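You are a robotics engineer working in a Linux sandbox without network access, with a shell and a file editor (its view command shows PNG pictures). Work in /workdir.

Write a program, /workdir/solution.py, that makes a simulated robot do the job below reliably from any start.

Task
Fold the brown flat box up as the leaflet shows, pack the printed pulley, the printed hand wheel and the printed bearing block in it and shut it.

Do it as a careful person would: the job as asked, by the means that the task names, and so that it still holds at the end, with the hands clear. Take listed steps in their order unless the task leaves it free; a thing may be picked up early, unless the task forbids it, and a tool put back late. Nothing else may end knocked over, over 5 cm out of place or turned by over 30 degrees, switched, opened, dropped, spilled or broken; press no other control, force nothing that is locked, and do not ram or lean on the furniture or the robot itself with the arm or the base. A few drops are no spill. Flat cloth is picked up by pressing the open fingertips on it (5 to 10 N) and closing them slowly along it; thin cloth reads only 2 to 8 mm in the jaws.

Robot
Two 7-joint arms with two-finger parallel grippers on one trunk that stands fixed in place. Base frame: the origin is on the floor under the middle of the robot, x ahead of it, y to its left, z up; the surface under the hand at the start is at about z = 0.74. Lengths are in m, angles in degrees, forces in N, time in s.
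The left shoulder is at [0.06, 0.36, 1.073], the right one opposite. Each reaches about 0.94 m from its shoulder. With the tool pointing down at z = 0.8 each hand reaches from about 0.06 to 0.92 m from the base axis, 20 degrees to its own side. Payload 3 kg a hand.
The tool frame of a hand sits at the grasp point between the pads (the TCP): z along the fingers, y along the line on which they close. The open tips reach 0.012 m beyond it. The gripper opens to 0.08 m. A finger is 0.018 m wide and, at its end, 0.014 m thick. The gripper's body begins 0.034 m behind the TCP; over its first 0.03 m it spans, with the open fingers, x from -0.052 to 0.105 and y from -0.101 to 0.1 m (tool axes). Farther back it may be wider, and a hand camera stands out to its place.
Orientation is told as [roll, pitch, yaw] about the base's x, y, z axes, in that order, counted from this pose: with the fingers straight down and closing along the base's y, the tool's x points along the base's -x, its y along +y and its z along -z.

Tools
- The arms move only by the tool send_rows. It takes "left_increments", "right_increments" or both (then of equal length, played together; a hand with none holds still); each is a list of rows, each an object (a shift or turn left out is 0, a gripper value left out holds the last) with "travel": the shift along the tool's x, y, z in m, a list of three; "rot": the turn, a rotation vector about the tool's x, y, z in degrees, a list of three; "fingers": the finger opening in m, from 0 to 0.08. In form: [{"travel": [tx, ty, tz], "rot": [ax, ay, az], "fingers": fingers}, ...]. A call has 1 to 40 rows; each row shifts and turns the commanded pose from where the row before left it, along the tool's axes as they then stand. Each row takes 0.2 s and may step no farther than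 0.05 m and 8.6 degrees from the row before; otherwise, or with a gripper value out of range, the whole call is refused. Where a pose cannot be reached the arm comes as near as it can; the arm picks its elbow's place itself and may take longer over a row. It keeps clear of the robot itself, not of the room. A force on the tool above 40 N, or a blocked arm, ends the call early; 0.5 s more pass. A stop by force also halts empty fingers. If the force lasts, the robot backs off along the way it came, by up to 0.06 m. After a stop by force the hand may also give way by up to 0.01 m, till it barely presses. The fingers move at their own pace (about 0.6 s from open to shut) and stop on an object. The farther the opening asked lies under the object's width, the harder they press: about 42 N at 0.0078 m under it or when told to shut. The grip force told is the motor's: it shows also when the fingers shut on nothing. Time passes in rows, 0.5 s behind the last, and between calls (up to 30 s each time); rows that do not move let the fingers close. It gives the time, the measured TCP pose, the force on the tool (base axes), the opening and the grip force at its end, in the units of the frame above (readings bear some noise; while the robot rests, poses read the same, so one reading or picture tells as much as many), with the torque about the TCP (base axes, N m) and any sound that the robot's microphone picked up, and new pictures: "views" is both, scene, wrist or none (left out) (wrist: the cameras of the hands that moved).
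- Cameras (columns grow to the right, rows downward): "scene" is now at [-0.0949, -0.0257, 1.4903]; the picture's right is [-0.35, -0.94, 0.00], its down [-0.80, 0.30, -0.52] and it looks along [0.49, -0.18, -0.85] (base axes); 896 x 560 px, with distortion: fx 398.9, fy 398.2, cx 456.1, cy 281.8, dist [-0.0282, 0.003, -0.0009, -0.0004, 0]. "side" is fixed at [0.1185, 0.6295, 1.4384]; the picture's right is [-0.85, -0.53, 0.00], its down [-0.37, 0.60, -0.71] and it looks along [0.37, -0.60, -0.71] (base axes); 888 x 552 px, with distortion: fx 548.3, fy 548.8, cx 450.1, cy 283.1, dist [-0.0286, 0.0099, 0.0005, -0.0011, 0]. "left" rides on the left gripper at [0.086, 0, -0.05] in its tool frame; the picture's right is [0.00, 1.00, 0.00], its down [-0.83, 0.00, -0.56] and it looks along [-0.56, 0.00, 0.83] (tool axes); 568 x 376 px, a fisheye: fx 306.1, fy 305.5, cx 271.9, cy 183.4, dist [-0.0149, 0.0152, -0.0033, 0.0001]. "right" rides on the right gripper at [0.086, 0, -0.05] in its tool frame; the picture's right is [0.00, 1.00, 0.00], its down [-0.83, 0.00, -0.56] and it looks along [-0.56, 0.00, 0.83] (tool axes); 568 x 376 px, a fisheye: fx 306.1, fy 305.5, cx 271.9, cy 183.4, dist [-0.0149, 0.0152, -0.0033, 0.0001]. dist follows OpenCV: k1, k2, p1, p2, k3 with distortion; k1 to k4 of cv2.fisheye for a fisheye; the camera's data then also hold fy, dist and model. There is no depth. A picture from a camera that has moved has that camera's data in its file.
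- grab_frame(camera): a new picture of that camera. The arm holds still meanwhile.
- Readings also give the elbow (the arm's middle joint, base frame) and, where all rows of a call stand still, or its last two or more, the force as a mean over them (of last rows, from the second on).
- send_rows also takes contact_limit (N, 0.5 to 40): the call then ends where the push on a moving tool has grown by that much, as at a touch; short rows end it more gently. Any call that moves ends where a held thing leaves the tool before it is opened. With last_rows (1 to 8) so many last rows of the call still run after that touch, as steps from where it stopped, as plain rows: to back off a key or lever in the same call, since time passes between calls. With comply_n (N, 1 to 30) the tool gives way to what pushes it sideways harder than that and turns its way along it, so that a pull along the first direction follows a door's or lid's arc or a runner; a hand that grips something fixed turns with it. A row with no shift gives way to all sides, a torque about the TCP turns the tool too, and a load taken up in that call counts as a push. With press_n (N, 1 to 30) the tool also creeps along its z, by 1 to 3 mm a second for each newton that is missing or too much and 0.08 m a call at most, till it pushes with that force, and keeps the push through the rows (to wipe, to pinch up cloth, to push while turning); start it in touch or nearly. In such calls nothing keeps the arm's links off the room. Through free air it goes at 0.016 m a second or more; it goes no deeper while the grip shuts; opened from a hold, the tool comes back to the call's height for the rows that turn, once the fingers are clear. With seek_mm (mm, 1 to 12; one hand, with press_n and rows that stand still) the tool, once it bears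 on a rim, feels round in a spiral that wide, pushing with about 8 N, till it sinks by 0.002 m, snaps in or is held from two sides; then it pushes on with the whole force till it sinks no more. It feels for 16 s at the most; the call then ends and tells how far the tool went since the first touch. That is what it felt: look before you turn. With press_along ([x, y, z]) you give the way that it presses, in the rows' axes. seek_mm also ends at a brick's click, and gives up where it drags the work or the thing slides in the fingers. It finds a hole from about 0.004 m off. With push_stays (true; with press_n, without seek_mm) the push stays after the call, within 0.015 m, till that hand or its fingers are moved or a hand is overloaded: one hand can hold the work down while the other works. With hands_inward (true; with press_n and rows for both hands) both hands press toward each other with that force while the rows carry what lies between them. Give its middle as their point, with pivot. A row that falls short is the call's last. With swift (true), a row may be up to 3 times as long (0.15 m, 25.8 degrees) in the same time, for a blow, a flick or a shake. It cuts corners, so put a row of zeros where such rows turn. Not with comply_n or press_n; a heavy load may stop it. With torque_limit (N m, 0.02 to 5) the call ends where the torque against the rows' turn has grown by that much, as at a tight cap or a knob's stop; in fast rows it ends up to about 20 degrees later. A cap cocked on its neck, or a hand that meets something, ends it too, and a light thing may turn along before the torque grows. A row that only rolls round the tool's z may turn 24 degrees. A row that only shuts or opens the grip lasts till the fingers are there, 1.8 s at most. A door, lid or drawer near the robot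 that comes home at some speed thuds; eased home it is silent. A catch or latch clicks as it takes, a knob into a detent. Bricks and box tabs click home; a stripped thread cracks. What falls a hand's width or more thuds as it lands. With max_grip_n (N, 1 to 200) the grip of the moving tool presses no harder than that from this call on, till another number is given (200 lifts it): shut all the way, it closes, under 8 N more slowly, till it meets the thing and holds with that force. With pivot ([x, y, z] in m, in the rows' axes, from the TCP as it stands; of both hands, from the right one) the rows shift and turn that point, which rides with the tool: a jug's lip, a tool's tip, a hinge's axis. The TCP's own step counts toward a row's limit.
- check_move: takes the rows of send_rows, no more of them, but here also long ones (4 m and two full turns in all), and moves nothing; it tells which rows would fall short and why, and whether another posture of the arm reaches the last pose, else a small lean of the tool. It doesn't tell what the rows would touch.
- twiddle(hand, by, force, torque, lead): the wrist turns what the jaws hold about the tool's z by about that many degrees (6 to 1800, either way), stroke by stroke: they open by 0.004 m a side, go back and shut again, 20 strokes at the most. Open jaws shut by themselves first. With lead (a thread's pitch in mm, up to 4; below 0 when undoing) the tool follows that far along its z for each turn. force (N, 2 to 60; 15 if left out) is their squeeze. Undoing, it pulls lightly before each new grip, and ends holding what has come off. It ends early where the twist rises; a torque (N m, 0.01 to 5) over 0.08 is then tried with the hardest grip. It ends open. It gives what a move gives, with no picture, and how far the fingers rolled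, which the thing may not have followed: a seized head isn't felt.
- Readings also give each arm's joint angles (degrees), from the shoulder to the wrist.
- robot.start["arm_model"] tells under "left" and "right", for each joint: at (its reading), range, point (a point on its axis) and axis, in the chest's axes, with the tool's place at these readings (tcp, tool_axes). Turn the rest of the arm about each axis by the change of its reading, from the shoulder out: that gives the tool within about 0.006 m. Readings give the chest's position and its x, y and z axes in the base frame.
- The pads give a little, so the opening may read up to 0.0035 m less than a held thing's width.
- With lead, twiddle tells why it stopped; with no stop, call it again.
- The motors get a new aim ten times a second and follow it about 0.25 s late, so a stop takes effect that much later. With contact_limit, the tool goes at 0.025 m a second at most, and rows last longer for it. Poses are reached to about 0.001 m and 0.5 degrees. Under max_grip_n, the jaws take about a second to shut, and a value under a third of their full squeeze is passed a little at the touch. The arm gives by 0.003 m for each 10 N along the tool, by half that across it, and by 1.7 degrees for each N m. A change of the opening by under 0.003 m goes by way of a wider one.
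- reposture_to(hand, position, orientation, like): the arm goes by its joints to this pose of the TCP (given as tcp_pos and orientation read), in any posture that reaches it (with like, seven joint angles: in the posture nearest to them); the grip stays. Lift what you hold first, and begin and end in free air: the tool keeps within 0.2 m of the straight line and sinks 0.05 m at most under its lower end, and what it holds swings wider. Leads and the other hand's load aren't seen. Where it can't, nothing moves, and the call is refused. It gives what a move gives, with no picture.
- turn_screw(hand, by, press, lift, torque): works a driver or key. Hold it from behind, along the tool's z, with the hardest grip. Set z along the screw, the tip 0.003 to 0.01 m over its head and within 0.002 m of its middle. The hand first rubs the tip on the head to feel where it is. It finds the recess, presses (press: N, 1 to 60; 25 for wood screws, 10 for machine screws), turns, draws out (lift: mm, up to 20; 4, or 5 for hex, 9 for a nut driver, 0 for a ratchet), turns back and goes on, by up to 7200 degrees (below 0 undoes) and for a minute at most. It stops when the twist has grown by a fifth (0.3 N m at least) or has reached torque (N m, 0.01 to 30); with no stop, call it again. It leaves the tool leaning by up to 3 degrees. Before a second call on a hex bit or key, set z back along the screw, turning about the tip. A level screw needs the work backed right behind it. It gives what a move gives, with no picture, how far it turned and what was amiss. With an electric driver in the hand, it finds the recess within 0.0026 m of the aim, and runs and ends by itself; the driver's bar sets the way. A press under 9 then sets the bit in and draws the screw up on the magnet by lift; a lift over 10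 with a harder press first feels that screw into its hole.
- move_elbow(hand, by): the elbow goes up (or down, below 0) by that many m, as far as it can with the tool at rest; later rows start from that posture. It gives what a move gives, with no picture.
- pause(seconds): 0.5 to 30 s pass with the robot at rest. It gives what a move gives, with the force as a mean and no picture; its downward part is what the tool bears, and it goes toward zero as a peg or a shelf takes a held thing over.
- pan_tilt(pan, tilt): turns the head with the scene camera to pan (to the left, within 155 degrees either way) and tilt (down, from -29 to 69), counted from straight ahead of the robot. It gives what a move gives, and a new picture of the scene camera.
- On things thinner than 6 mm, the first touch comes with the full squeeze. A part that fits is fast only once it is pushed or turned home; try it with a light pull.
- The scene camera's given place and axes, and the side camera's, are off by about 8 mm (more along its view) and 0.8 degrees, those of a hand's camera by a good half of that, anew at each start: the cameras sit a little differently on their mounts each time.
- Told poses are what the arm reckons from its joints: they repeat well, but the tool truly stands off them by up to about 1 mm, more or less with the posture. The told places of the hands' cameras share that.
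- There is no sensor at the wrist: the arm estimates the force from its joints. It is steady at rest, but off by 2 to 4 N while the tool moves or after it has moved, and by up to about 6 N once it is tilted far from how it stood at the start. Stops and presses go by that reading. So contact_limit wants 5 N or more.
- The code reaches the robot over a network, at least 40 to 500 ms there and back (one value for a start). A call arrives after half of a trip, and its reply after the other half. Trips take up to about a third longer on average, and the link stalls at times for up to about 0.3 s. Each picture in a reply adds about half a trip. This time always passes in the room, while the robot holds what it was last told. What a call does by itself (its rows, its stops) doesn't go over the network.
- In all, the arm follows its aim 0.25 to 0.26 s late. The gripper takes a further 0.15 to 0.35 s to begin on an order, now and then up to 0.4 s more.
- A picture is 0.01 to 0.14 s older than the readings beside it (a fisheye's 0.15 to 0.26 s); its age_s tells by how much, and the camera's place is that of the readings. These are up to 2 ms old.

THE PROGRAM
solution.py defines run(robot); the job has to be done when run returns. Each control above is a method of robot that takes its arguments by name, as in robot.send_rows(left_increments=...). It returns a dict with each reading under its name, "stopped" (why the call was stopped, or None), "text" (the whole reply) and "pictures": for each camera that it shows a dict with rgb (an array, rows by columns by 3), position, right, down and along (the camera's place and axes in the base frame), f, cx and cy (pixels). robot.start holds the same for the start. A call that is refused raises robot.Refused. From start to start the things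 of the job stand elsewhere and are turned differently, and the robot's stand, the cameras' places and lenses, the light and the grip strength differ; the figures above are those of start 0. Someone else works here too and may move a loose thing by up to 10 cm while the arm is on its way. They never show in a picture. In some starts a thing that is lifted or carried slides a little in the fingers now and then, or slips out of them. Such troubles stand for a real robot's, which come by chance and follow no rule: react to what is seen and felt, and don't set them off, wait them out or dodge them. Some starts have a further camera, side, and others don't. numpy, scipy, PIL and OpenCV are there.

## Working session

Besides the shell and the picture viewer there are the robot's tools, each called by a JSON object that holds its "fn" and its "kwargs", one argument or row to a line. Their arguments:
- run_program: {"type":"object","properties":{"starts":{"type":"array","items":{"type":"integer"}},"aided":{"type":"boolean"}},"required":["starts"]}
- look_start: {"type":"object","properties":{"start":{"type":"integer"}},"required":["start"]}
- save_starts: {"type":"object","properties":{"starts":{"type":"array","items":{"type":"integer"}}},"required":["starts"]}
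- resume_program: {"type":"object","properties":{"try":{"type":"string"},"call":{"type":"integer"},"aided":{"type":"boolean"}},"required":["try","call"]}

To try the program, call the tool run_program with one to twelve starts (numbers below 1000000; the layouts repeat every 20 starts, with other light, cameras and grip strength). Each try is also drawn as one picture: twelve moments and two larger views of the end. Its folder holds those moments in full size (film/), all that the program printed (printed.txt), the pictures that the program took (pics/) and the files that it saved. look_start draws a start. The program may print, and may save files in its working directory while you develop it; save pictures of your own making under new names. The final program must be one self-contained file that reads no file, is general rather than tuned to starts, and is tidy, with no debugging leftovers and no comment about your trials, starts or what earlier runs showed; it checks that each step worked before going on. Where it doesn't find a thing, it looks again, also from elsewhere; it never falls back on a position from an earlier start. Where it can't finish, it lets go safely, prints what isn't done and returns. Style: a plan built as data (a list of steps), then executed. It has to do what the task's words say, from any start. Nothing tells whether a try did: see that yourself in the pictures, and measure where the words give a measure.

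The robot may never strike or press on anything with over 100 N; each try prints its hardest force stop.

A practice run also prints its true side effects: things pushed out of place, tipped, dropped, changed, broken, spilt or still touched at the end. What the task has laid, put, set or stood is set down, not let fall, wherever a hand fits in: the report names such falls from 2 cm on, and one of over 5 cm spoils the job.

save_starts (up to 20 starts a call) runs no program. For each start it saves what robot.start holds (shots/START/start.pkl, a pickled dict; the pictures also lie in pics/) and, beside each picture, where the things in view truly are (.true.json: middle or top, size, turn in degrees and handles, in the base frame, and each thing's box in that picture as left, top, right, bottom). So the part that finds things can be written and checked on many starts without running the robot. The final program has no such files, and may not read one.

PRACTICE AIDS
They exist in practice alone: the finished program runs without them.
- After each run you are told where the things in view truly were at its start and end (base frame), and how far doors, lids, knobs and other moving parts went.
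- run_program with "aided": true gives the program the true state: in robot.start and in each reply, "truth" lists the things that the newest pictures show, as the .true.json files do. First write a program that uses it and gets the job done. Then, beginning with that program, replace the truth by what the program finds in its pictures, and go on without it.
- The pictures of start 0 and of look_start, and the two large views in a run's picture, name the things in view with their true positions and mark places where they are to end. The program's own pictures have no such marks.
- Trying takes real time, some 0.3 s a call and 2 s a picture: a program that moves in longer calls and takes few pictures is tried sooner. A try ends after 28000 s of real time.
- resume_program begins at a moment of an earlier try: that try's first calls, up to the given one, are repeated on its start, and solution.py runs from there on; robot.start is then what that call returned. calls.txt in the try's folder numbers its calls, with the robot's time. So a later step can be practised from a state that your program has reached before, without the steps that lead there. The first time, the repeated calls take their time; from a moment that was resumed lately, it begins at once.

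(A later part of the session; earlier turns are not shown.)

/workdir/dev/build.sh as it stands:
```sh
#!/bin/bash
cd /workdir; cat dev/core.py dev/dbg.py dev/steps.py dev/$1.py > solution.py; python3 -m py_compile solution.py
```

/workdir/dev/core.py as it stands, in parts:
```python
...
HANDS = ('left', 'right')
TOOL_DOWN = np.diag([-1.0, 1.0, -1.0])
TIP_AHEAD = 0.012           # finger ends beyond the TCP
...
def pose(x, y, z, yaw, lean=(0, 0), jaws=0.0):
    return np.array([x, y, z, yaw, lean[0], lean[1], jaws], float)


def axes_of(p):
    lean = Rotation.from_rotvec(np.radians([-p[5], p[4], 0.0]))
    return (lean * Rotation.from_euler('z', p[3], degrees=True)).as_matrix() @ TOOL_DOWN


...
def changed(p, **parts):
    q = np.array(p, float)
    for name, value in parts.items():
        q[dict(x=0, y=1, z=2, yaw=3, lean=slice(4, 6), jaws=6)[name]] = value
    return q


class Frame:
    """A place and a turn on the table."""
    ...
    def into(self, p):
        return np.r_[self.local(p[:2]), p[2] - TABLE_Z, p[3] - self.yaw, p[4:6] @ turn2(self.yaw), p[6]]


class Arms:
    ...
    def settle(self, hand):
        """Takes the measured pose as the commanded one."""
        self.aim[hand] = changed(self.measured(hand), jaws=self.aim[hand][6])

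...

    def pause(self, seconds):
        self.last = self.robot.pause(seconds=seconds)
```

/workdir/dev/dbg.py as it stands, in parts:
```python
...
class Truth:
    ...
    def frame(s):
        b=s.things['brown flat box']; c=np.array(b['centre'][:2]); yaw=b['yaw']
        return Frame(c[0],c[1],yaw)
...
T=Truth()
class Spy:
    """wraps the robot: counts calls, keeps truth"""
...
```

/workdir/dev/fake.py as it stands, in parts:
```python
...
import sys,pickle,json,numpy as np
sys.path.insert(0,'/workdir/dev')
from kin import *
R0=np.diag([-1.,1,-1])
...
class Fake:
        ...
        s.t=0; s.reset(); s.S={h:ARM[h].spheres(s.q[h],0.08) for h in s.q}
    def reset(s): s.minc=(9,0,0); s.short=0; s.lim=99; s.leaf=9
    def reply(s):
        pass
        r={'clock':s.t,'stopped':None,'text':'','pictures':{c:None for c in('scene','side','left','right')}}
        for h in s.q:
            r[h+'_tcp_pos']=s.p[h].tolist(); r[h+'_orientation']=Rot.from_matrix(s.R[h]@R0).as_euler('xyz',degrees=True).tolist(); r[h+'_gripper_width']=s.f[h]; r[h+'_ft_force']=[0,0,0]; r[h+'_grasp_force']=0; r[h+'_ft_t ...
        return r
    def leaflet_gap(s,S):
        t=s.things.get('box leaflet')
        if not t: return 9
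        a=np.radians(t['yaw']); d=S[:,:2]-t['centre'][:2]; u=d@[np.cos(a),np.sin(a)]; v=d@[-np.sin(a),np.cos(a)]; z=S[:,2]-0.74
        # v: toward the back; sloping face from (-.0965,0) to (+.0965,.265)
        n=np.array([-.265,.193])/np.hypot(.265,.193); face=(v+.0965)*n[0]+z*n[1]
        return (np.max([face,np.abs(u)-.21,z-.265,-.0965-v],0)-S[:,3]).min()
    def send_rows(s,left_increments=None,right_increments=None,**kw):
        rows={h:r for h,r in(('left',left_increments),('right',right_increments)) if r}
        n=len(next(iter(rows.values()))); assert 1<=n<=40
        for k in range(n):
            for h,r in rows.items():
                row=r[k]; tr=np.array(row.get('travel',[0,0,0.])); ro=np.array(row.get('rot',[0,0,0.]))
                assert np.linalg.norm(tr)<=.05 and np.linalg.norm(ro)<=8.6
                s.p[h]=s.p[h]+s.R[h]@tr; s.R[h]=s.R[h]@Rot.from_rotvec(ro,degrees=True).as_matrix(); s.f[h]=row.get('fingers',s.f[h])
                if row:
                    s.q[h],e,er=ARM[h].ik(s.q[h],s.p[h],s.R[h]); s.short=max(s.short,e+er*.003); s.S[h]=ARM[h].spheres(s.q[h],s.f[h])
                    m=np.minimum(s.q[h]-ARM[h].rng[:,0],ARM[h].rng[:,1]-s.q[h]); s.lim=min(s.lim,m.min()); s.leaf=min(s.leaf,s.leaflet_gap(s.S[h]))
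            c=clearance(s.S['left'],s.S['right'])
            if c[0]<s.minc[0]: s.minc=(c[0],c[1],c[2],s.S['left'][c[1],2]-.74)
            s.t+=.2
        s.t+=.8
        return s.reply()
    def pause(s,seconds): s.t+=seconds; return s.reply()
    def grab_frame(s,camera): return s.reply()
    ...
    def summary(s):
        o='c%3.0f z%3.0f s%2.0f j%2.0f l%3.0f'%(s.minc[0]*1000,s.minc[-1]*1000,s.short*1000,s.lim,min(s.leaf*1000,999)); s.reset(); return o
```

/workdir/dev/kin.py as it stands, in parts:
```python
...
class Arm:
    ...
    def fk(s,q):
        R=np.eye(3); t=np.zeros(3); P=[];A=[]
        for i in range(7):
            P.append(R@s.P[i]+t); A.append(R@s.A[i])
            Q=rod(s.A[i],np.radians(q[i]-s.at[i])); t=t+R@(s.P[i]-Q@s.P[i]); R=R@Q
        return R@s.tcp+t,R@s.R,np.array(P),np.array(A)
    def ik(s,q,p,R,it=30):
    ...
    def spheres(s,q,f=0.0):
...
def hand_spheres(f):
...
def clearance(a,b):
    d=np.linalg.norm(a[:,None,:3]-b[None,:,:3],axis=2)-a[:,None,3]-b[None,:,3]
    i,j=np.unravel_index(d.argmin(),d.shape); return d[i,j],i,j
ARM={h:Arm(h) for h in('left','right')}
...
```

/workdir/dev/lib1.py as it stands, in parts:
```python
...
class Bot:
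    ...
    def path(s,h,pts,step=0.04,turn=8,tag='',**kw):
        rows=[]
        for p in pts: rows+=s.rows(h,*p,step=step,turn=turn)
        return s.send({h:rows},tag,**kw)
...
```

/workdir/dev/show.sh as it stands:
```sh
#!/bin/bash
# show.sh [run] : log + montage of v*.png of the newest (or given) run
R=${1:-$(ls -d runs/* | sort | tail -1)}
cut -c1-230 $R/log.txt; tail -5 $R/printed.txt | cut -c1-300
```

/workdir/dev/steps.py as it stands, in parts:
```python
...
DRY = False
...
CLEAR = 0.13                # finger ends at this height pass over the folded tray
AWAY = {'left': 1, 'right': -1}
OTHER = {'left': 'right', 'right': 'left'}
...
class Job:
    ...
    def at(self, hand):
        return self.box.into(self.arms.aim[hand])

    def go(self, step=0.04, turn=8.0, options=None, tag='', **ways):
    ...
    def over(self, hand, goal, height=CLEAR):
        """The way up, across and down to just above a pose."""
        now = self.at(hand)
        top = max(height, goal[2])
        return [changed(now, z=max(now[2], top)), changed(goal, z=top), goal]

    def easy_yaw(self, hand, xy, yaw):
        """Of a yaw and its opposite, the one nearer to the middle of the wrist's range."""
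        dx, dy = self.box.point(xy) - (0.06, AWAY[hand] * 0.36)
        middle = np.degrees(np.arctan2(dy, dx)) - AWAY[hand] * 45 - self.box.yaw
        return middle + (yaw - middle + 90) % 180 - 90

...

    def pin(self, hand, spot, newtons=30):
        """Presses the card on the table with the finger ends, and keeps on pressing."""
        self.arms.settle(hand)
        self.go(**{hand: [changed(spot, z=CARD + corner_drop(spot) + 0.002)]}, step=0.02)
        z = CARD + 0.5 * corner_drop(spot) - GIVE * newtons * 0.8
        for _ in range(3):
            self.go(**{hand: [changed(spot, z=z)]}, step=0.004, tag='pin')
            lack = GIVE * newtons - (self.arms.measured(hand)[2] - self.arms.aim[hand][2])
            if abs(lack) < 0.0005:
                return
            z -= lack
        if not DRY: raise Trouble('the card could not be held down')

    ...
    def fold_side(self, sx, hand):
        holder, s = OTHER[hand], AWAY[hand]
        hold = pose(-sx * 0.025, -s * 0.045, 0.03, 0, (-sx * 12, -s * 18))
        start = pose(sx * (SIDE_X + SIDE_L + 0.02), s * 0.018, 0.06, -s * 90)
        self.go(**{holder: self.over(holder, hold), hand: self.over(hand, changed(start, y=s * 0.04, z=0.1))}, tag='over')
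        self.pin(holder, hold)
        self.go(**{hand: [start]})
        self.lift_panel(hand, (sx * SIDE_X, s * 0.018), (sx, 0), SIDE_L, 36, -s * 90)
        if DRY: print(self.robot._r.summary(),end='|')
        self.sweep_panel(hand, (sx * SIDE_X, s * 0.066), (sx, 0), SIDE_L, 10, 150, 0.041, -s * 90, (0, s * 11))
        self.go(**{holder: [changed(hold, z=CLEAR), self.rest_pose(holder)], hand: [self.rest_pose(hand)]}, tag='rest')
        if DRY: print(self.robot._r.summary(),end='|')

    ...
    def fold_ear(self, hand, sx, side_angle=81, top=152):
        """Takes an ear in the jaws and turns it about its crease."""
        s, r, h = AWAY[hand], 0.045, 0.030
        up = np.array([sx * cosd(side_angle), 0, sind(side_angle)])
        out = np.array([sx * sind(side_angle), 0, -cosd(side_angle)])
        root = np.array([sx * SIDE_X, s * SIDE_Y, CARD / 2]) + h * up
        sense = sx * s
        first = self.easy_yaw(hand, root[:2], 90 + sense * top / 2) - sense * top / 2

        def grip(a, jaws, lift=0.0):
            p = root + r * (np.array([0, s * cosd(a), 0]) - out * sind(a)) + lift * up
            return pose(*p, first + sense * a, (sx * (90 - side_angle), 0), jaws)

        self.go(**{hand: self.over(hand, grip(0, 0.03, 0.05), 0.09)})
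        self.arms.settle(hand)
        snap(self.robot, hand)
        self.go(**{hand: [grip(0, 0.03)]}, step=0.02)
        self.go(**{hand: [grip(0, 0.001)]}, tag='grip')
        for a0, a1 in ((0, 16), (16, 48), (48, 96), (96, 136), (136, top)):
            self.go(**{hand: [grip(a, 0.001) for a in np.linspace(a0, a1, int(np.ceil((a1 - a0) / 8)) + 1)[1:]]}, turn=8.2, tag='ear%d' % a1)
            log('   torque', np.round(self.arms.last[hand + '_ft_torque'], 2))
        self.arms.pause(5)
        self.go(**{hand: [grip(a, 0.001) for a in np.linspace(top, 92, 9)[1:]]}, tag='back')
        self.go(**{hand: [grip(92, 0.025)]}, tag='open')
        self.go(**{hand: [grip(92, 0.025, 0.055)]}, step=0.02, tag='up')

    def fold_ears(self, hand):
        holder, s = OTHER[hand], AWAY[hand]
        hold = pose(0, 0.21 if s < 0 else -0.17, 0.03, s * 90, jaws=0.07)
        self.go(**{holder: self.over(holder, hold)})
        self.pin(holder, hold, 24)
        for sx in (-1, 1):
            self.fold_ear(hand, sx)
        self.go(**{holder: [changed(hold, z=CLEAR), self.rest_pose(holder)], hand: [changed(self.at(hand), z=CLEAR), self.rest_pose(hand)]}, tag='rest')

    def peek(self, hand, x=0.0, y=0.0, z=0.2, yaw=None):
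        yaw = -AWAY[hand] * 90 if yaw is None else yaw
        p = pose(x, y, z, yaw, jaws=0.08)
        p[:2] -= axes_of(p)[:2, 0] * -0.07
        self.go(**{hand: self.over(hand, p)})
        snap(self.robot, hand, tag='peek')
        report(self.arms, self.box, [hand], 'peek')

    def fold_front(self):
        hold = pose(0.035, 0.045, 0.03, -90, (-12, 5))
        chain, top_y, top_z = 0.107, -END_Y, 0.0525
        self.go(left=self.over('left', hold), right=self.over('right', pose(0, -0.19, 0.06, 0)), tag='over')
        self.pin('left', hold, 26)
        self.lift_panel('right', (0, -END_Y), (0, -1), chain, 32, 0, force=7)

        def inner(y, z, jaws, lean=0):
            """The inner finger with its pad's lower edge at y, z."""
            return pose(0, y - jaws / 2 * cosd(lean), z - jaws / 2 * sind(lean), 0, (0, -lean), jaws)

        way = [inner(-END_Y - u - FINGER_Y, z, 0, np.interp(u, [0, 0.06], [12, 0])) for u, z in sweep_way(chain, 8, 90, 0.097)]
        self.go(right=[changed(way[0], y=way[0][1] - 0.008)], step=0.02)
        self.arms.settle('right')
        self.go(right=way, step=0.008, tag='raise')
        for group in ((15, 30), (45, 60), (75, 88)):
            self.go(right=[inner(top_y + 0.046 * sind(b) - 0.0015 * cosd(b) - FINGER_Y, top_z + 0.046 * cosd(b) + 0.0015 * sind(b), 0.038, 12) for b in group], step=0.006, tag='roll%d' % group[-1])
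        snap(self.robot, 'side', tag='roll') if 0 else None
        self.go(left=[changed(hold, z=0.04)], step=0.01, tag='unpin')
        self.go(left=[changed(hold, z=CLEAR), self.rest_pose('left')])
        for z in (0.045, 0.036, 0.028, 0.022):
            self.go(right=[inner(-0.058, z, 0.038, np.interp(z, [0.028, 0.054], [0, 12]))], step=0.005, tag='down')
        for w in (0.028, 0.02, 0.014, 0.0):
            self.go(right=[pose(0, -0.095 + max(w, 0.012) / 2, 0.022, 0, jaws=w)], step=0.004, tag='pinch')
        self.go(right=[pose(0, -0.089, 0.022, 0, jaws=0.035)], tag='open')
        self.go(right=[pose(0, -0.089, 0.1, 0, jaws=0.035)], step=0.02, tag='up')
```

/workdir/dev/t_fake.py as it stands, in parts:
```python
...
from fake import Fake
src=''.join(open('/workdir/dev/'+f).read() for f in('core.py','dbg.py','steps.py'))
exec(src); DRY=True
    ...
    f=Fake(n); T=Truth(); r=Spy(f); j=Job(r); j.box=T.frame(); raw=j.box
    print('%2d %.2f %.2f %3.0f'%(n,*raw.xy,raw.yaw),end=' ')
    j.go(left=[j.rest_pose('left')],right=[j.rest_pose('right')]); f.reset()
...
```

```bash
cd /workdir; python3 - <<'E'
s=open('dev/fake.py').read()
s=s.replace("def reset(s): s.minc=(9,0,0);","def reset(s): s.minc=(9,0,0); s.mina=9; s.j6=99; s.sw=0;")
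s=s.replace("""            s.t+=.2
""","""            NH=len(hand_spheres(0)); L,Rr=s.S['left'],s.S['right']
            s.mina=min(s.mina,clearance(L[:-NH],Rr)[0],clearance(L,Rr[:-NH])[0])
            s.t+=.2
""")
s=s.replace("s.lim=min(s.lim,m.min());","s.lim=min(s.lim,m.min()); s.j6=min(s.j6,s.q[h][5]);")
s=s.replace("o='c%3.0f z%3.0f s%2.0f j%2.0f l%3.0f'%(s.minc[0]*1000,s.minc[-1]*1000,s.short*1000,s.lim,min(s.leaf*1000,999))","o='c%3.0f a%3.0f s%2.0f j%2.0f w%3.0f'%(s.minc[0]*1000,s.mina*1000,s.short*1000,s.lim,s.j6)+(' L%.0f'%(s.leaf*1000) if s.leaf<.03 else '')")
s=s.replace("    def pause(","""    def reposture_to(s,hand,position,orientation,like):
        h=hand; s.p[h]=np.array(position); s.R[h]=Rot.from_euler('xyz',orientation,degrees=True).as_matrix()@R0
        s.q[h]=ARM[h].ik(like,s.p[h],s.R[h],100)[0]; s.S[h]=ARM[h].spheres(s.q[h],s.f[h]); s.t+=3; return s.reply()
    def pause(""")
s+='''
def nominal(h,p,sw,axes_of):
    from scipy.optimize import least_squares
    R=axes_of(p); tcp=p[:3]-0.012*R[:,2]; A=ARM[h]; s=1 if h=='left' else -1
    q=np.array([0,20,0,120,0,50,-90.])
    for w in np.linspace(0,sw,4):
        def res(q):
            pc,Rc,P,_=A.fk(q); S=P[1]; W=P[4]; E=P[3]; u=(W-S)/np.linalg.norm(W-S); e=E-S; e-=u*(e@u); e/=np.linalg.norm(e)
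            lat=np.cross([0,0,1],u); lat/=np.linalg.norm(lat)
            return np.r_[pc-tcp,Rot.from_matrix(R@Rc.T).as_rotvec(),0.3*(s*e@lat-np.sin(np.radians(w)))]
        q=least_squares(res,q+.01,x_scale=50,diff_step=1e-4).x
    return q.round(0)
'''
open('dev/fake.py','w').write(s)
s=open('dev/core.py').read()
s=s.replace("    def pause(self","""    def reposture(self, hand, goal, like):
        \"\"\"Goes to a pose by the joints, in the posture nearest to the given one.\"\"\"
        R = axes_of(goal)
        angles = Rotation.from_matrix(R @ TOOL_DOWN).as_euler('xyz', degrees=True)
        self.last = self.robot.reposture_to(hand=hand, position=(goal[:3] - TIP_AHEAD * R[:, 2]).tolist(),
                                            orientation=angles.tolist(), like=list(like))
        self.aim[hand] = changed(goal, jaws=self.aim[hand][6])
        self.settle(hand)

    def joints(self, hand):
        return np.array(self.last[hand + '_joint angles'])

    def pause(self""")
open('dev/core.py','w').write(s)
s=open('dev/steps.py').read()
a=s.index("    def easy_yaw"); b=s.index("    def pin(")
s=s[:a]+'''    def easy_yaw(self, hand, yaw):
        """Of a yaw and its opposite, the one nearer to the middle of the wrist's range, as the arm stands."""
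        middle = self.at(hand)[3] - AWAY[hand] * (self.arms.joints(hand)[6] + 45)
        return middle + (yaw - middle + 90) % 180 - 90

    def rest_pose(self, hand):
        return self.box.into(REST[hand])

    def rest(self, *hands):
        """Takes the hands up and out of the way, and the arms back to their usual posture."""
        self.go(**{h: [changed(self.at(h), z=max(CLEAR, self.at(h)[2])), self.rest_pose(h)] for h in hands}, tag='rest')
        for h in hands:
            if np.abs(self.arms.joints(h) - POSTURE[h]).max() > 12:
                self.arms.reposture(h, REST[h], POSTURE[h])

'''+s[b:]
s=s.replace("AWAY = {","REST = {'left': pose(0.55, 0.5, 0.96, -90), 'right': pose(0.55, -0.3, 0.96, 90)}\nPOSTURE = {'left': [0]*7, 'right': [0]*7}\nAWAY = {")
s=s.replace("self.go(**{holder: [changed(hold, z=CLEAR), self.rest_pose(holder)], hand: [self.rest_pose(hand)]}, tag='rest')","self.rest(holder, hand)")
s=s.replace("self.go(**{holder: [changed(hold, z=CLEAR), self.rest_pose(holder)], hand: [changed(self.at(hand), z=CLEAR), self.rest_pose(hand)]}, tag='rest')","self.rest(holder, hand)")
s=s.replace("        if DRY: print(self.robot._r.summary(),end='|')\n","")
s=s.replace("""        first = self.easy_yaw(hand, root[:2], 90 + sense * top / 2) - sense * top / 2
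""","""        self.go(**{hand: self.over(hand, pose(root[0], root[1], 0.1, self.easy_yaw(hand, -s * 90) if 0 else self.at(hand)[3], jaws=0.03), 0.1)})
        first = self.easy_yaw(hand, 90 + sense * top / 2) - sense * top / 2
""")
s=s.replace("self.go(left=[changed(hold, z=CLEAR), self.rest_pose('left')])","self.rest('left')")
open('dev/steps.py','w').write(s)
E
cat > dev/t_fake2.py <<'E'
import sys,os; sys.path.insert(0,'/workdir/dev'); os.chdir('/tmp')
from fake import Fake,nominal
src=''.join(open('/workdir/dev/'+f).read() for f in('core.py','dbg.py','steps.py'))
exec(src); DRY=True
snap=lambda *a,**k:None
for sw in eval(sys.argv[1]):
  if sw is not None:
    for h in HANDS: POSTURE[h]=nominal(h,REST[h],sw,axes_of)
    print('swivel',sw,POSTURE)
  for x,y in ((.37,.03),(.4,.12),(.37,.24),(.46,.13),(.5,.05),(.5,.22)):
    f=Fake(2); f.things.pop('box leaflet',None); T=Truth(); r=Spy(f); j=Job(r); j.box=Frame(x,y,0)
    print('%.2f %.2f'%(x,y),end=' ')
    for c in sys.argv[2:]:
        for h in HANDS: j.arms.reposture(h,REST[h],POSTURE[h])
        f.reset(); exec(c); print(f.summary(),end='|')
    print()
E
time python3 dev/t_fake2.py "(0,15,30)" "j.fold_side(-1,'right')" "j.fold_side(1,'left')" "j.fold_ears('right')" "j.fold_ears('left')" "j.fold_front()"
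```

```text
swivel 0 {'left': array([ -16.,    1.,   -0.,  133.,   -0.,   46., -106.]), 'right': array([  7.,  -1.,   0., 136.,   0.,  45., -83.])}
0.37 0.03 c 26 a 68 s 0 j11 w -4|c 26 a 78 s 1 j 0 w-33|c124 a124 s 0 j 1 w -5|c 86 a 86 s76 j 0 w-12|c  4 a  4 s 0 j12 w  1|
0.40 0.12 c 26 a 61 s 0 j22 w  5|c 26 a 78 s 0 j16 w-17|c124 a124 s 0 j 0 w -4|c 59 a 59 s37 j 0 w 11|c  4 a  4 s 0 j12 w-21|
0.37 0.24 c 26 a 56 s 0 j16 w 14|c 26 a 75 s 0 j16 w -6|c118 a118 s 0 j 4 w -6|c -2 a -2 s966 j 0 w-33|c-57 a-57 s 0 j 2 w -3|
0.46 0.13 c 26 a 64 s 0 j27 w  9|c 26 a 78 s 0 j22 w-11|c124 a124 s 0 j18 w  3|c 86 a 86 s 9 j 0 w-13|c  4 a  4 s 0 j22 w-10|
0.50 0.05 c 26 a 73 s 0 j26 w  7|c 26 a 78 s 0 j20 w-13|c124 a124 s 0 j22 w  6|c 86 a 86 s 0 j11 w  3|c  4 a  4 s 0 j30 w -1|
0.50 0.22 c 26 a 60 s 0 j33 w 19|c 26 a 72 s 0 j34 w  1|c124 a124 s 0 j21 w  8|c 86 a 86 s 0 j 2 w-11|c  4 a  4 s 0 j25 w -8|
swivel 15 {'left': array([-101.,   15.,   86.,  132.,  -20.,   48.,  -92.]), 'right': array([ 92., -15., -85., 135., -20.,  48., -69.])}
0.37 0.03 c 12 a 12 s 0 j10 w  4|c 26 a 58 s 0 j13 w  1|c 56 a 56 s 0 j 0 w -5|c  9 a  9 s21 j 0 w -2|c  4 a  4 s61 j 0 w-12|
0.40 0.12 c  3 a  3 s 0 j22 w 11|c 26 a 78 s 0 j24 w  5|c 41 a 41 s 0 j 0 w  7|c-25 a-25 s218 j 0 w-33|c-30 a-30 s 7 j 0 w -0|
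0.37 0.24 c  1 a  1 s 0 j15 w 19|c 26 a 78 s 0 j19 w  6|c124 a124 s 0 j 5 w  2|c 63 a 63 s232 j 0 w-33|c -6 a  4 s29 j 0 w-29|
0.46 0.13 c 26 a 78 s 0 j27 w 19|c 26 a 78 s 0 j31 w 17|c 37 a 37 s 0 j 9 w 14|c 86 a 86 s 2 j 0 w-15|c-34 a-34 s 0 j 0 w  5|
0.50 0.05 c 26 a 78 s 0 j26 w 19|c 26 a 78 s 2 j 0 w 10|c124 a124 s 2 j 0 w 20|c 86 a 86 s 0 j 0 w 10|c  4 a  4 s 0 j 0 w 12|
0.50 0.22 c 26 a 78 s 0 j33 w 28|c 14 a 79 s54 j 0 w 25|c178 a178 s252 j 0 w 20|c 86 a 86 s83 j 0 w-11|c 11 a 11 s112 j 0 w -3|
swivel 30 {'left': array([-102.,   29.,   89.,  131.,  -37.,   54.,  -80.]), 'right': array([ 96., -29., -87., 134., -37.,  54., -57.])}
0.37 0.03 c 26 a 78 s 0 j10 w  8|c 25 a 80 s381 j 0 w-33|c 51 a 51 s 0 j 0 w -5|c 33 a 33 s218 j 0 w-33|c-33 a-33 s12 j 0 w -1|
0.40 0.12 c 26 a 78 s 0 j22 w 13|c 26 a 78 s 3 j 0 w 10|c125 a125 s 3 j 0 w  7|c 32 a 32 s218 j 0 w-33|c-35 a-35 s 0 j 0 w  0|
0.37 0.24 c 49 a 78 s269 j 0 w 14|c  0 a 60 s92 j 0 w 15|c195 a195 s195 j 0 w 12|c 86 a 86 s232 j 0 w  8|c 11 a 11 s116 j 0 w-26|
0.46 0.13 c 26 a 77 s40 j 0 w 21|c 26 a 78 s 2 j 0 w 16|c125 a125 s26 j 0 w 18|c 86 a 86 s 2 j 0 w-13|c  4 a  4 s 2 j 0 w  8|
0.50 0.05 c 26 a 78 s 2 j 0 w 25|c 26 a 78 s 2 j 0 w 10|c124 a124 s 2 j 0 w 23|c 86 a 86 s 0 j 4 w 10|c  4 a  4 s 0 j 0 w 18|
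0.50 0.22 c 36 a 79 s201 j 0 w 29|c 14 a 79 s54 j 0 w 26|c178 a178 s252 j 0 w 27|c 65 a 65 s238 j 0 w-33|c 11 a 11 s112 j 0 w  9|
real	0m34.672s
user	0m34.632s
sys	0m0.212s
```

```bash
cd /workdir; sed -i "s/^POSTURE = .*/POSTURE = {'left': [-16, 1, 0, 133, 0, 46, -106], 'right': [7, -1, 0, 136, 0, 45, -83]}/" dev/steps.py
cat > /tmp/t3.py <<'E'
import sys,os; sys.path.insert(0,'/workdir/dev'); os.chdir('/tmp')
from fake import Fake,nominal
src=''.join(open('/workdir/dev/'+f).read() for f in('core.py','dbg.py','steps.py'))
exec(src); DRY=True
snap=lambda *a,**k:None
def report(arms,fr,hands,tag=''):
    for h in hands: print('  ',tag,h,f.q[h].round(0),'yaw %.0f'%arms.aim[h][3],f.summary())
for x,y in eval(sys.argv[1]):
    f=Fake(2); f.things.pop('box leaflet',None); T=Truth(); r=Spy(f); j=Job(r); j.box=Frame(x,y,0)
    for h in HANDS: j.arms.reposture(h,REST[h],POSTURE[h])
    print(x,y); exec(sys.argv[2])
E
python3 /tmp/t3.py "((.46,.13),(.37,.24))" "j.fold_ear('left',-1)"
```

```text
0.46 0.13
   grip left [-140.  -14.  157.  171.  -11.  -13.  119.] yaw 90 c372 a372 s 9 j 0 w-13
   ear16 left [-140.  -14.  155.  169.  -18.  -11.  108.] yaw 74 c398 a398 s 0 j 4 w-12
   ear48 left [-142.  -14.  155.  164.  -33.   -7.   88.] yaw 42 c400 a400 s 0 j 6 w-10
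   ear96 left [-150.  -15.  164.  158.  -49.   -2.   58.] yaw -6 c382 a382 s 1 j 0 w -6
   ear136 left [-145.  -15.  164.  158.  -53.   -1.   26.] yaw -46 c359 a359 s 2 j 0 w -2
   ear152 left [-145.  -15.  164.  157.  -59.   -1.   17.] yaw -62 c355 a355 s 0 j 0 w -1
   back left [-144.  -15.  161.  161.  -35.   -4.   50.] yaw -2 c356 a356 s 0 j 0 w -4
   open left [-144.  -15.  161.  161.  -35.   -4.   50.] yaw -2 c384 a384 s 0 j 3 w -4
   up left [-145.   -0.  164.  165.  -25.    7.   41.] yaw -2 c373 a373 s 0 j 0 w -0
0.37 0.24
   grip left [ 113.  -36. -109.  174.   56.  -33.   35.] yaw 90 c282 a282 s966 j 0 w-33
   ear16 left [ 118.  -30. -112.  174.   53.  -33.   24.] yaw 74 c507 a507 s85 j 0 w-33
   ear48 left [ 123.  -30. -112.  174.   60.  -33.  -10.] yaw 42 c494 a494 s62 j 0 w-33
   ear96 left [ 136.  -25. -115.  174.   62.  -29.  -49.] yaw -6 c477 a477 s18 j 0 w-33
   ear136 left [ 144.  -27. -116.  174.   61.  -32.  -81.] yaw -46 c462 a462 s14 j 0 w-32
   ear152 left [ 147.  -28. -116.  174.   60.  -33.  -94.] yaw -62 c456 a456 s26 j 0 w-33
   back left [ 132.  -30. -112.  173.   65.  -33.  -51.] yaw -2 c460 a460 s17 j 0 w-33
   open left [ 132.  -30. -112.  173.   65.  -33.  -51.] yaw -2 c473 a473 s 0 j 0 w-33
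   up left [105. -19. -78. 169. 105. -24. -84.] yaw -2 c425 a425 s 1 j 0 w-25
```

```bash
cd /workdir
cat > dev/e4.py <<'E'

def run(robot):
    robot=Spy(robot); j=Job(robot); snap(robot,'scene'); j.box=T.frame()
    j.peek('right',0,-0.06,0.2); j.rest('left','right')
    j.fold_front()
    j.peek('right',0,-0.06,0.15)
    j.rest('right')
    snap(robot,'side','scene')
E
sed -i 's/hold = pose(0.035, 0.045, 0.03, -90, (-12, 5))/hold = pose(-0.035, 0.045, 0.03, -90, (12, 7))/' dev/steps.py
python3 dev/t_fake2.py "(None,)" "j.fold_front()"; dev/build.sh e4
```

```text
0.37 0.03 c  9 a  9 s 0 j12 w  1|
0.40 0.12 c  9 a  9 s 0 j17 w  9|
0.37 0.24 c  9 a  9 s 0 j 5 w  9|
0.46 0.13 c  9 a  9 s 0 j25 w 15|
0.50 0.05 c  9 a  9 s 0 j32 w 14|
0.50 0.22 c  9 a  9 s 0 j28 w 22|
```

{"fn": "resume_program", "kwargs": {
  "try": "017_start2",
  "call": 132,
  "aided": true
}}

```text
start 2: the program crashed; ended at 280 s after 25 calls; force stops 1, the hardest at 40 N; side effects: none; picture: runs/020_start2/film.png
truly, at the start (base frame, m): brown flat box middle [0.466, 0.125, 0.741], turned 25.0 degrees; printed pulley middle [0.415, -0.152, 0.75], turned 15.0 degrees; brown flat box inside top [0.465, 0.127, 0.743], turned 25.0 degrees; printed hand wheel middle [0.559, -0.13, 0.75], turned 149.0 degrees; printed bearing block middle [0.698, -0.115, 0.75], turned -3.0 degrees; brown flat box right side middle [0.568, 0.172, 0.741], turned to -0.0 degrees (shut 90.0, open 0.0); brown flat box right back ear middle [0.519, 0.278, 0.741], turned to 0.0 degrees (shut 90.0, open 0.0); brown flat box back wall middle [0.417, 0.232, 0.741], turned to -0.0 degrees (shut 90.0, open 0.0); brown flat box right front ear middle [0.616, 0.065, 0.741], turned to -0.0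 degrees (shut 90.0, open 0.0); brown flat box front wall middle [0.514, 0.018, 0.741], turned to -0.0 degrees (shut 90.0, open 0.0); cloth tray middle [0.6, -0.36, 0.76], turned -90.0 degrees; brown flat box right lid wing middle [0.462, 0.379, 0.741], turned to 0.0 degrees (shut 90.0, open 0.0); brown flat box wall top middle [0.526, -0.008, 0.741], turned to -0.0 degrees (shut 90.0, open 0.0); brown flat box left side middle [0.364, 0.078, 0.741], turned to 0.0 degrees (shut 90.0, open 0.0); brown flat box lid middle [0.37, 0.334, 0.741], turned to -0.0 degrees (shut 90.0, open 0.0); brown flat box left back ear middle [0.315, 0.185, 0.741], turned to 0.0 degrees (shut 90.0, open 0.0)
truly, at the end (base frame, m): brown flat box middle [0.459, 0.133, 0.741], turned 2.0 degrees; printed pulley middle [0.415, -0.152, 0.75], turned 15.0 degrees; brown flat box inside top [0.459, 0.134, 0.743], turned 2.0 degrees; printed hand wheel middle [0.559, -0.13, 0.75], turned 149.0 degrees; printed bearing block middle [0.698, -0.115, 0.75], turned -3.0 degrees; brown flat box left front ear middle [0.401, 0.041, 0.771], turned to 88.0 degrees (shut 90.0, open 0.0); brown flat box left back ear middle [0.394, 0.219, 0.771], turned to 88.4 degrees (shut 90.0, open 0.0); brown flat box right front ear middle [0.525, 0.046, 0.772], turned to 87.8 degrees (shut 90.0, open 0.0); brown flat box front wall middle [0.464, 0.015, 0.743], turned to 3.1 degrees (shut 90.0, open 0.0); brown flat box wall top middle [0.465, -0.013, 0.744], turned to -0.7 degrees (shut 90.0, open 0.0); brown flat box left side middle [0.369, 0.129, 0.767], turned to 80.8 degrees (shut 90.0, open 0.0); brown flat box inner wall middle [0.466, -0.042, 0.745], turned to -0.4 degrees (shut 90.0, open 0.0); brown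 flat box back wall middle [0.455, 0.25, 0.742], turned to 0.0 degrees (shut 90.0, open 0.0); brown flat box right back ear middle [0.519, 0.224, 0.772], turned to 87.5 degrees (shut 90.0, open 0.0); brown flat box right side middle [0.55, 0.136, 0.767], turned to 80.1 degrees (shut 90.0, open 0.0); brown flat box lid middle [0.451, 0.362, 0.742], turned to -0.0 degrees (shut 90.0, open 0.0)
truly, parts that move: brown flat box right side turns from 90 (shut) to 0 (open) degrees: -0 at the start, -0 to 80.2 on the way, 80.1 at the end; brown flat box right back ear turns from 90 (shut) to 0 (open) degrees: 0 at the start, 0 to 87.6 on the way, 87.5 at the end; brown flat box back wall turns from 90 (shut) to 0 (open) degrees: -0 at the start, -0.2 to 0.1 on the way, 0 at the end; brown flat box right front ear turns from 90 (shut) to 0 (open) degrees: -0 at the start, -0 to 87.8 on the way, 87.8 at the end; brown flat box front wall turns from 90 (shut) to 0 (open) degrees: -0 at the start, -0 to 20.7 on the way, 3.1 at the end; brown flat box right lid wing turns from 90 (shut) to 0 (open) degrees: 0 at the start, 0 to 0.2 on the way, 0.2 at the end; brown flat box wall top turns from 90 (shut) to 0 (open) degrees: -0 at the start, -0.7 to 11 on the way, -0.7 at the end; brown flat box left side turns from 90 (shut) to 0 (open) degrees: 0 at the start, 0 to 80.8 on the way, 80.8 at the end
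Traceback (most recent call last):
  File "solution.py", line 461, in run
    j.fold_front()
    ~~~~~~~~~~~~^^
  File "solution.py", line 450, in fold_front
    self.rest('left')
    ~~~~~~~~~^^^^^^^^
  File "solution.py", line 280, in rest
    self.go(**{h: [changed(self.at(h), z=max(CLEAR, self.at(h)[2])), self.rest_pose(h)] for h in hands}, tag='rest')
    ~~~~~~~^^^^^^^^^^^^^^^^^^^^^^^^^^^^^^^^^^^^^^^^^^^^^^^^^^^^^^^^^^^^^^^^^^^^^^^^^^^^^^^^^^^^^^^^^^^^^^^^^^^^^^^^^
  File "solution.py", line 261, in go
    raise Trouble('a move was cut short')
<run_path>.Trouble: a move was cut short
```

```bash
cd /workdir; dev/show.sh
```

```text
c3 t238 peek R[-0.8 -130.2 199.8] e[-0.8 -0.2 -0.2] F[-1 -0 0] w80.0  | Lbe=88 Lfe=88 Ls=81 Rbe=88 Rfe=88 Rs=80 box=[0 0 1] y0 t0
c4 t242 rest L[104.0 363.2 220.0] e[0.3 -0.4 0.0] F[-0 -1 0] R[75.1 -434.3 219.9] e[-0.8 1.6 -0.1] F[-0 -0 1]  | 
c6 t248 over L[-34.1 44.7 30.3] e[0.9 -0.3 0.3] F[0 -1 1] R[-1.2 -189.5 59.9] e[-1.2 0.5 -0.1] F[0 -3 -0]  | 
c8 t250 pin L[-34.9 45.3 4.4] e[0.1 0.3 5.3] F[-3 -0 17]  | box=[0 0 0] y0 t0
c9 t251 pin L[-34.9 45.2 4.3] e[0.1 0.2 7.2] F[-5 0 23]  | 
c11 t254 feel R[0.3 -190.2 3.4] e[0.3 -0.1 1.9] F[-3 -0 5]  | 
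c14 t257 low R[0.1 -215.4 0.9] e[0.1 0.7 -0.2] F[1 -3 2]  | 
c15 t258 bite R[-0.4 -211.8 0.5] e[-0.4 -0.6 -0.6] F[1 -6 1]  | 
c16 t259 bite R[-0.4 -211.6 0.5] e[-0.4 -1.8 -0.6] F[1 -7 2]  | 
c17 t264 lift R[0.0 -195.2 55.3] e[0.0 -0.9 -0.0] F[0 -4 -1]  | box=[1 -0 0] y0 t0 fw=21 in=10 top=11
c18 t266 off R[-0.8 -219.3 29.5] e[-0.8 0.8 -0.5] F[-1 -1 1]  | fw=3 in=-0 top=-1
c20 t272 raise R[0.4 -106.5 98.5] e[0.4 0.1 0.0] F[-1 0 0]  | 
c21 t274 roll30 R[0.5 -101.8 89.0] e[0.5 0.2 -0.2] F[-0 -0 1] w38.0  | 
c22 t276 roll60 R[0.7 -84.6 72.8] e[0.7 0.0 -0.1] F[1 -1 -0] w38.0  | 
c23 t277 roll88 R[0.3 -76.6 51.8] e[0.3 1.1 0.1] F[0 -2 0] w38.0  | 
c24 t279 unpin L[-36.0 45.6 37.7] e[-1.0 0.6 -2.3] F[0 4 -4]  | box=[0 0 0] y0 t0
c25 t280 rest L[-36.3 48.8 74.7] e[0.0 0.0 0.0] F[-1 8 2] STOP stopped in row 3 (right hand): the force on the tool passed its limit at 40 N (the readings are from after the stop) (hand on the other arm); the comm | 
    self.go(**{h: [changed(self.at(h), z=max(CLEAR, self.at(h)[2])), self.rest_pose(h)] for h in hands}, tag='rest')
    ~~~~~~~^^^^^^^^^^^^^^^^^^^^^^^^^^^^^^^^^^^^^^^^^^^^^^^^^^^^^^^^^^^^^^^^^^^^^^^^^^^^^^^^^^^^^^^^^^^^^^^^^^^^^^^^^
  File "solution.py", line 261, in go
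    raise Trouble('a move was cut short')
<run_path>.Trouble: a move was cut short
```

```bash
cd /workdir; ls dev runs; wc -l dev/*.py
```

```text
dev:
build.sh
cam.py
clr.py
core.py
dbg.py
e1.py
e2.py
e3.py
e4.py
fake.py
kin.py
lib0.py
lib1.py
m0.png
m1.png
montage.py
show.sh
steps.py
t_fake.py
t_fake2.py

runs:
002_start0
003_start0
004_start0
005_start0
006_start0
007_start0
008_start0
009_start0
010_start0
011_start10
012_start2
013_start2
014_start2
015_start2
016_start2
017_start2
018_start2
019_start2
020_start2
   20 dev/cam.py
    9 dev/clr.py
  158 dev/core.py
   52 dev/dbg.py
   32 dev/e1.py
   13 dev/e2.py
    7 dev/e3.py
    8 dev/e4.py
   70 dev/fake.py
   62 dev/kin.py
   31 dev/lib0.py
   74 dev/lib1.py
   14 dev/montage.py
  246 dev/steps.py
   15 dev/t_fake.py
   16 dev/t_fake2.py
  827 total
```

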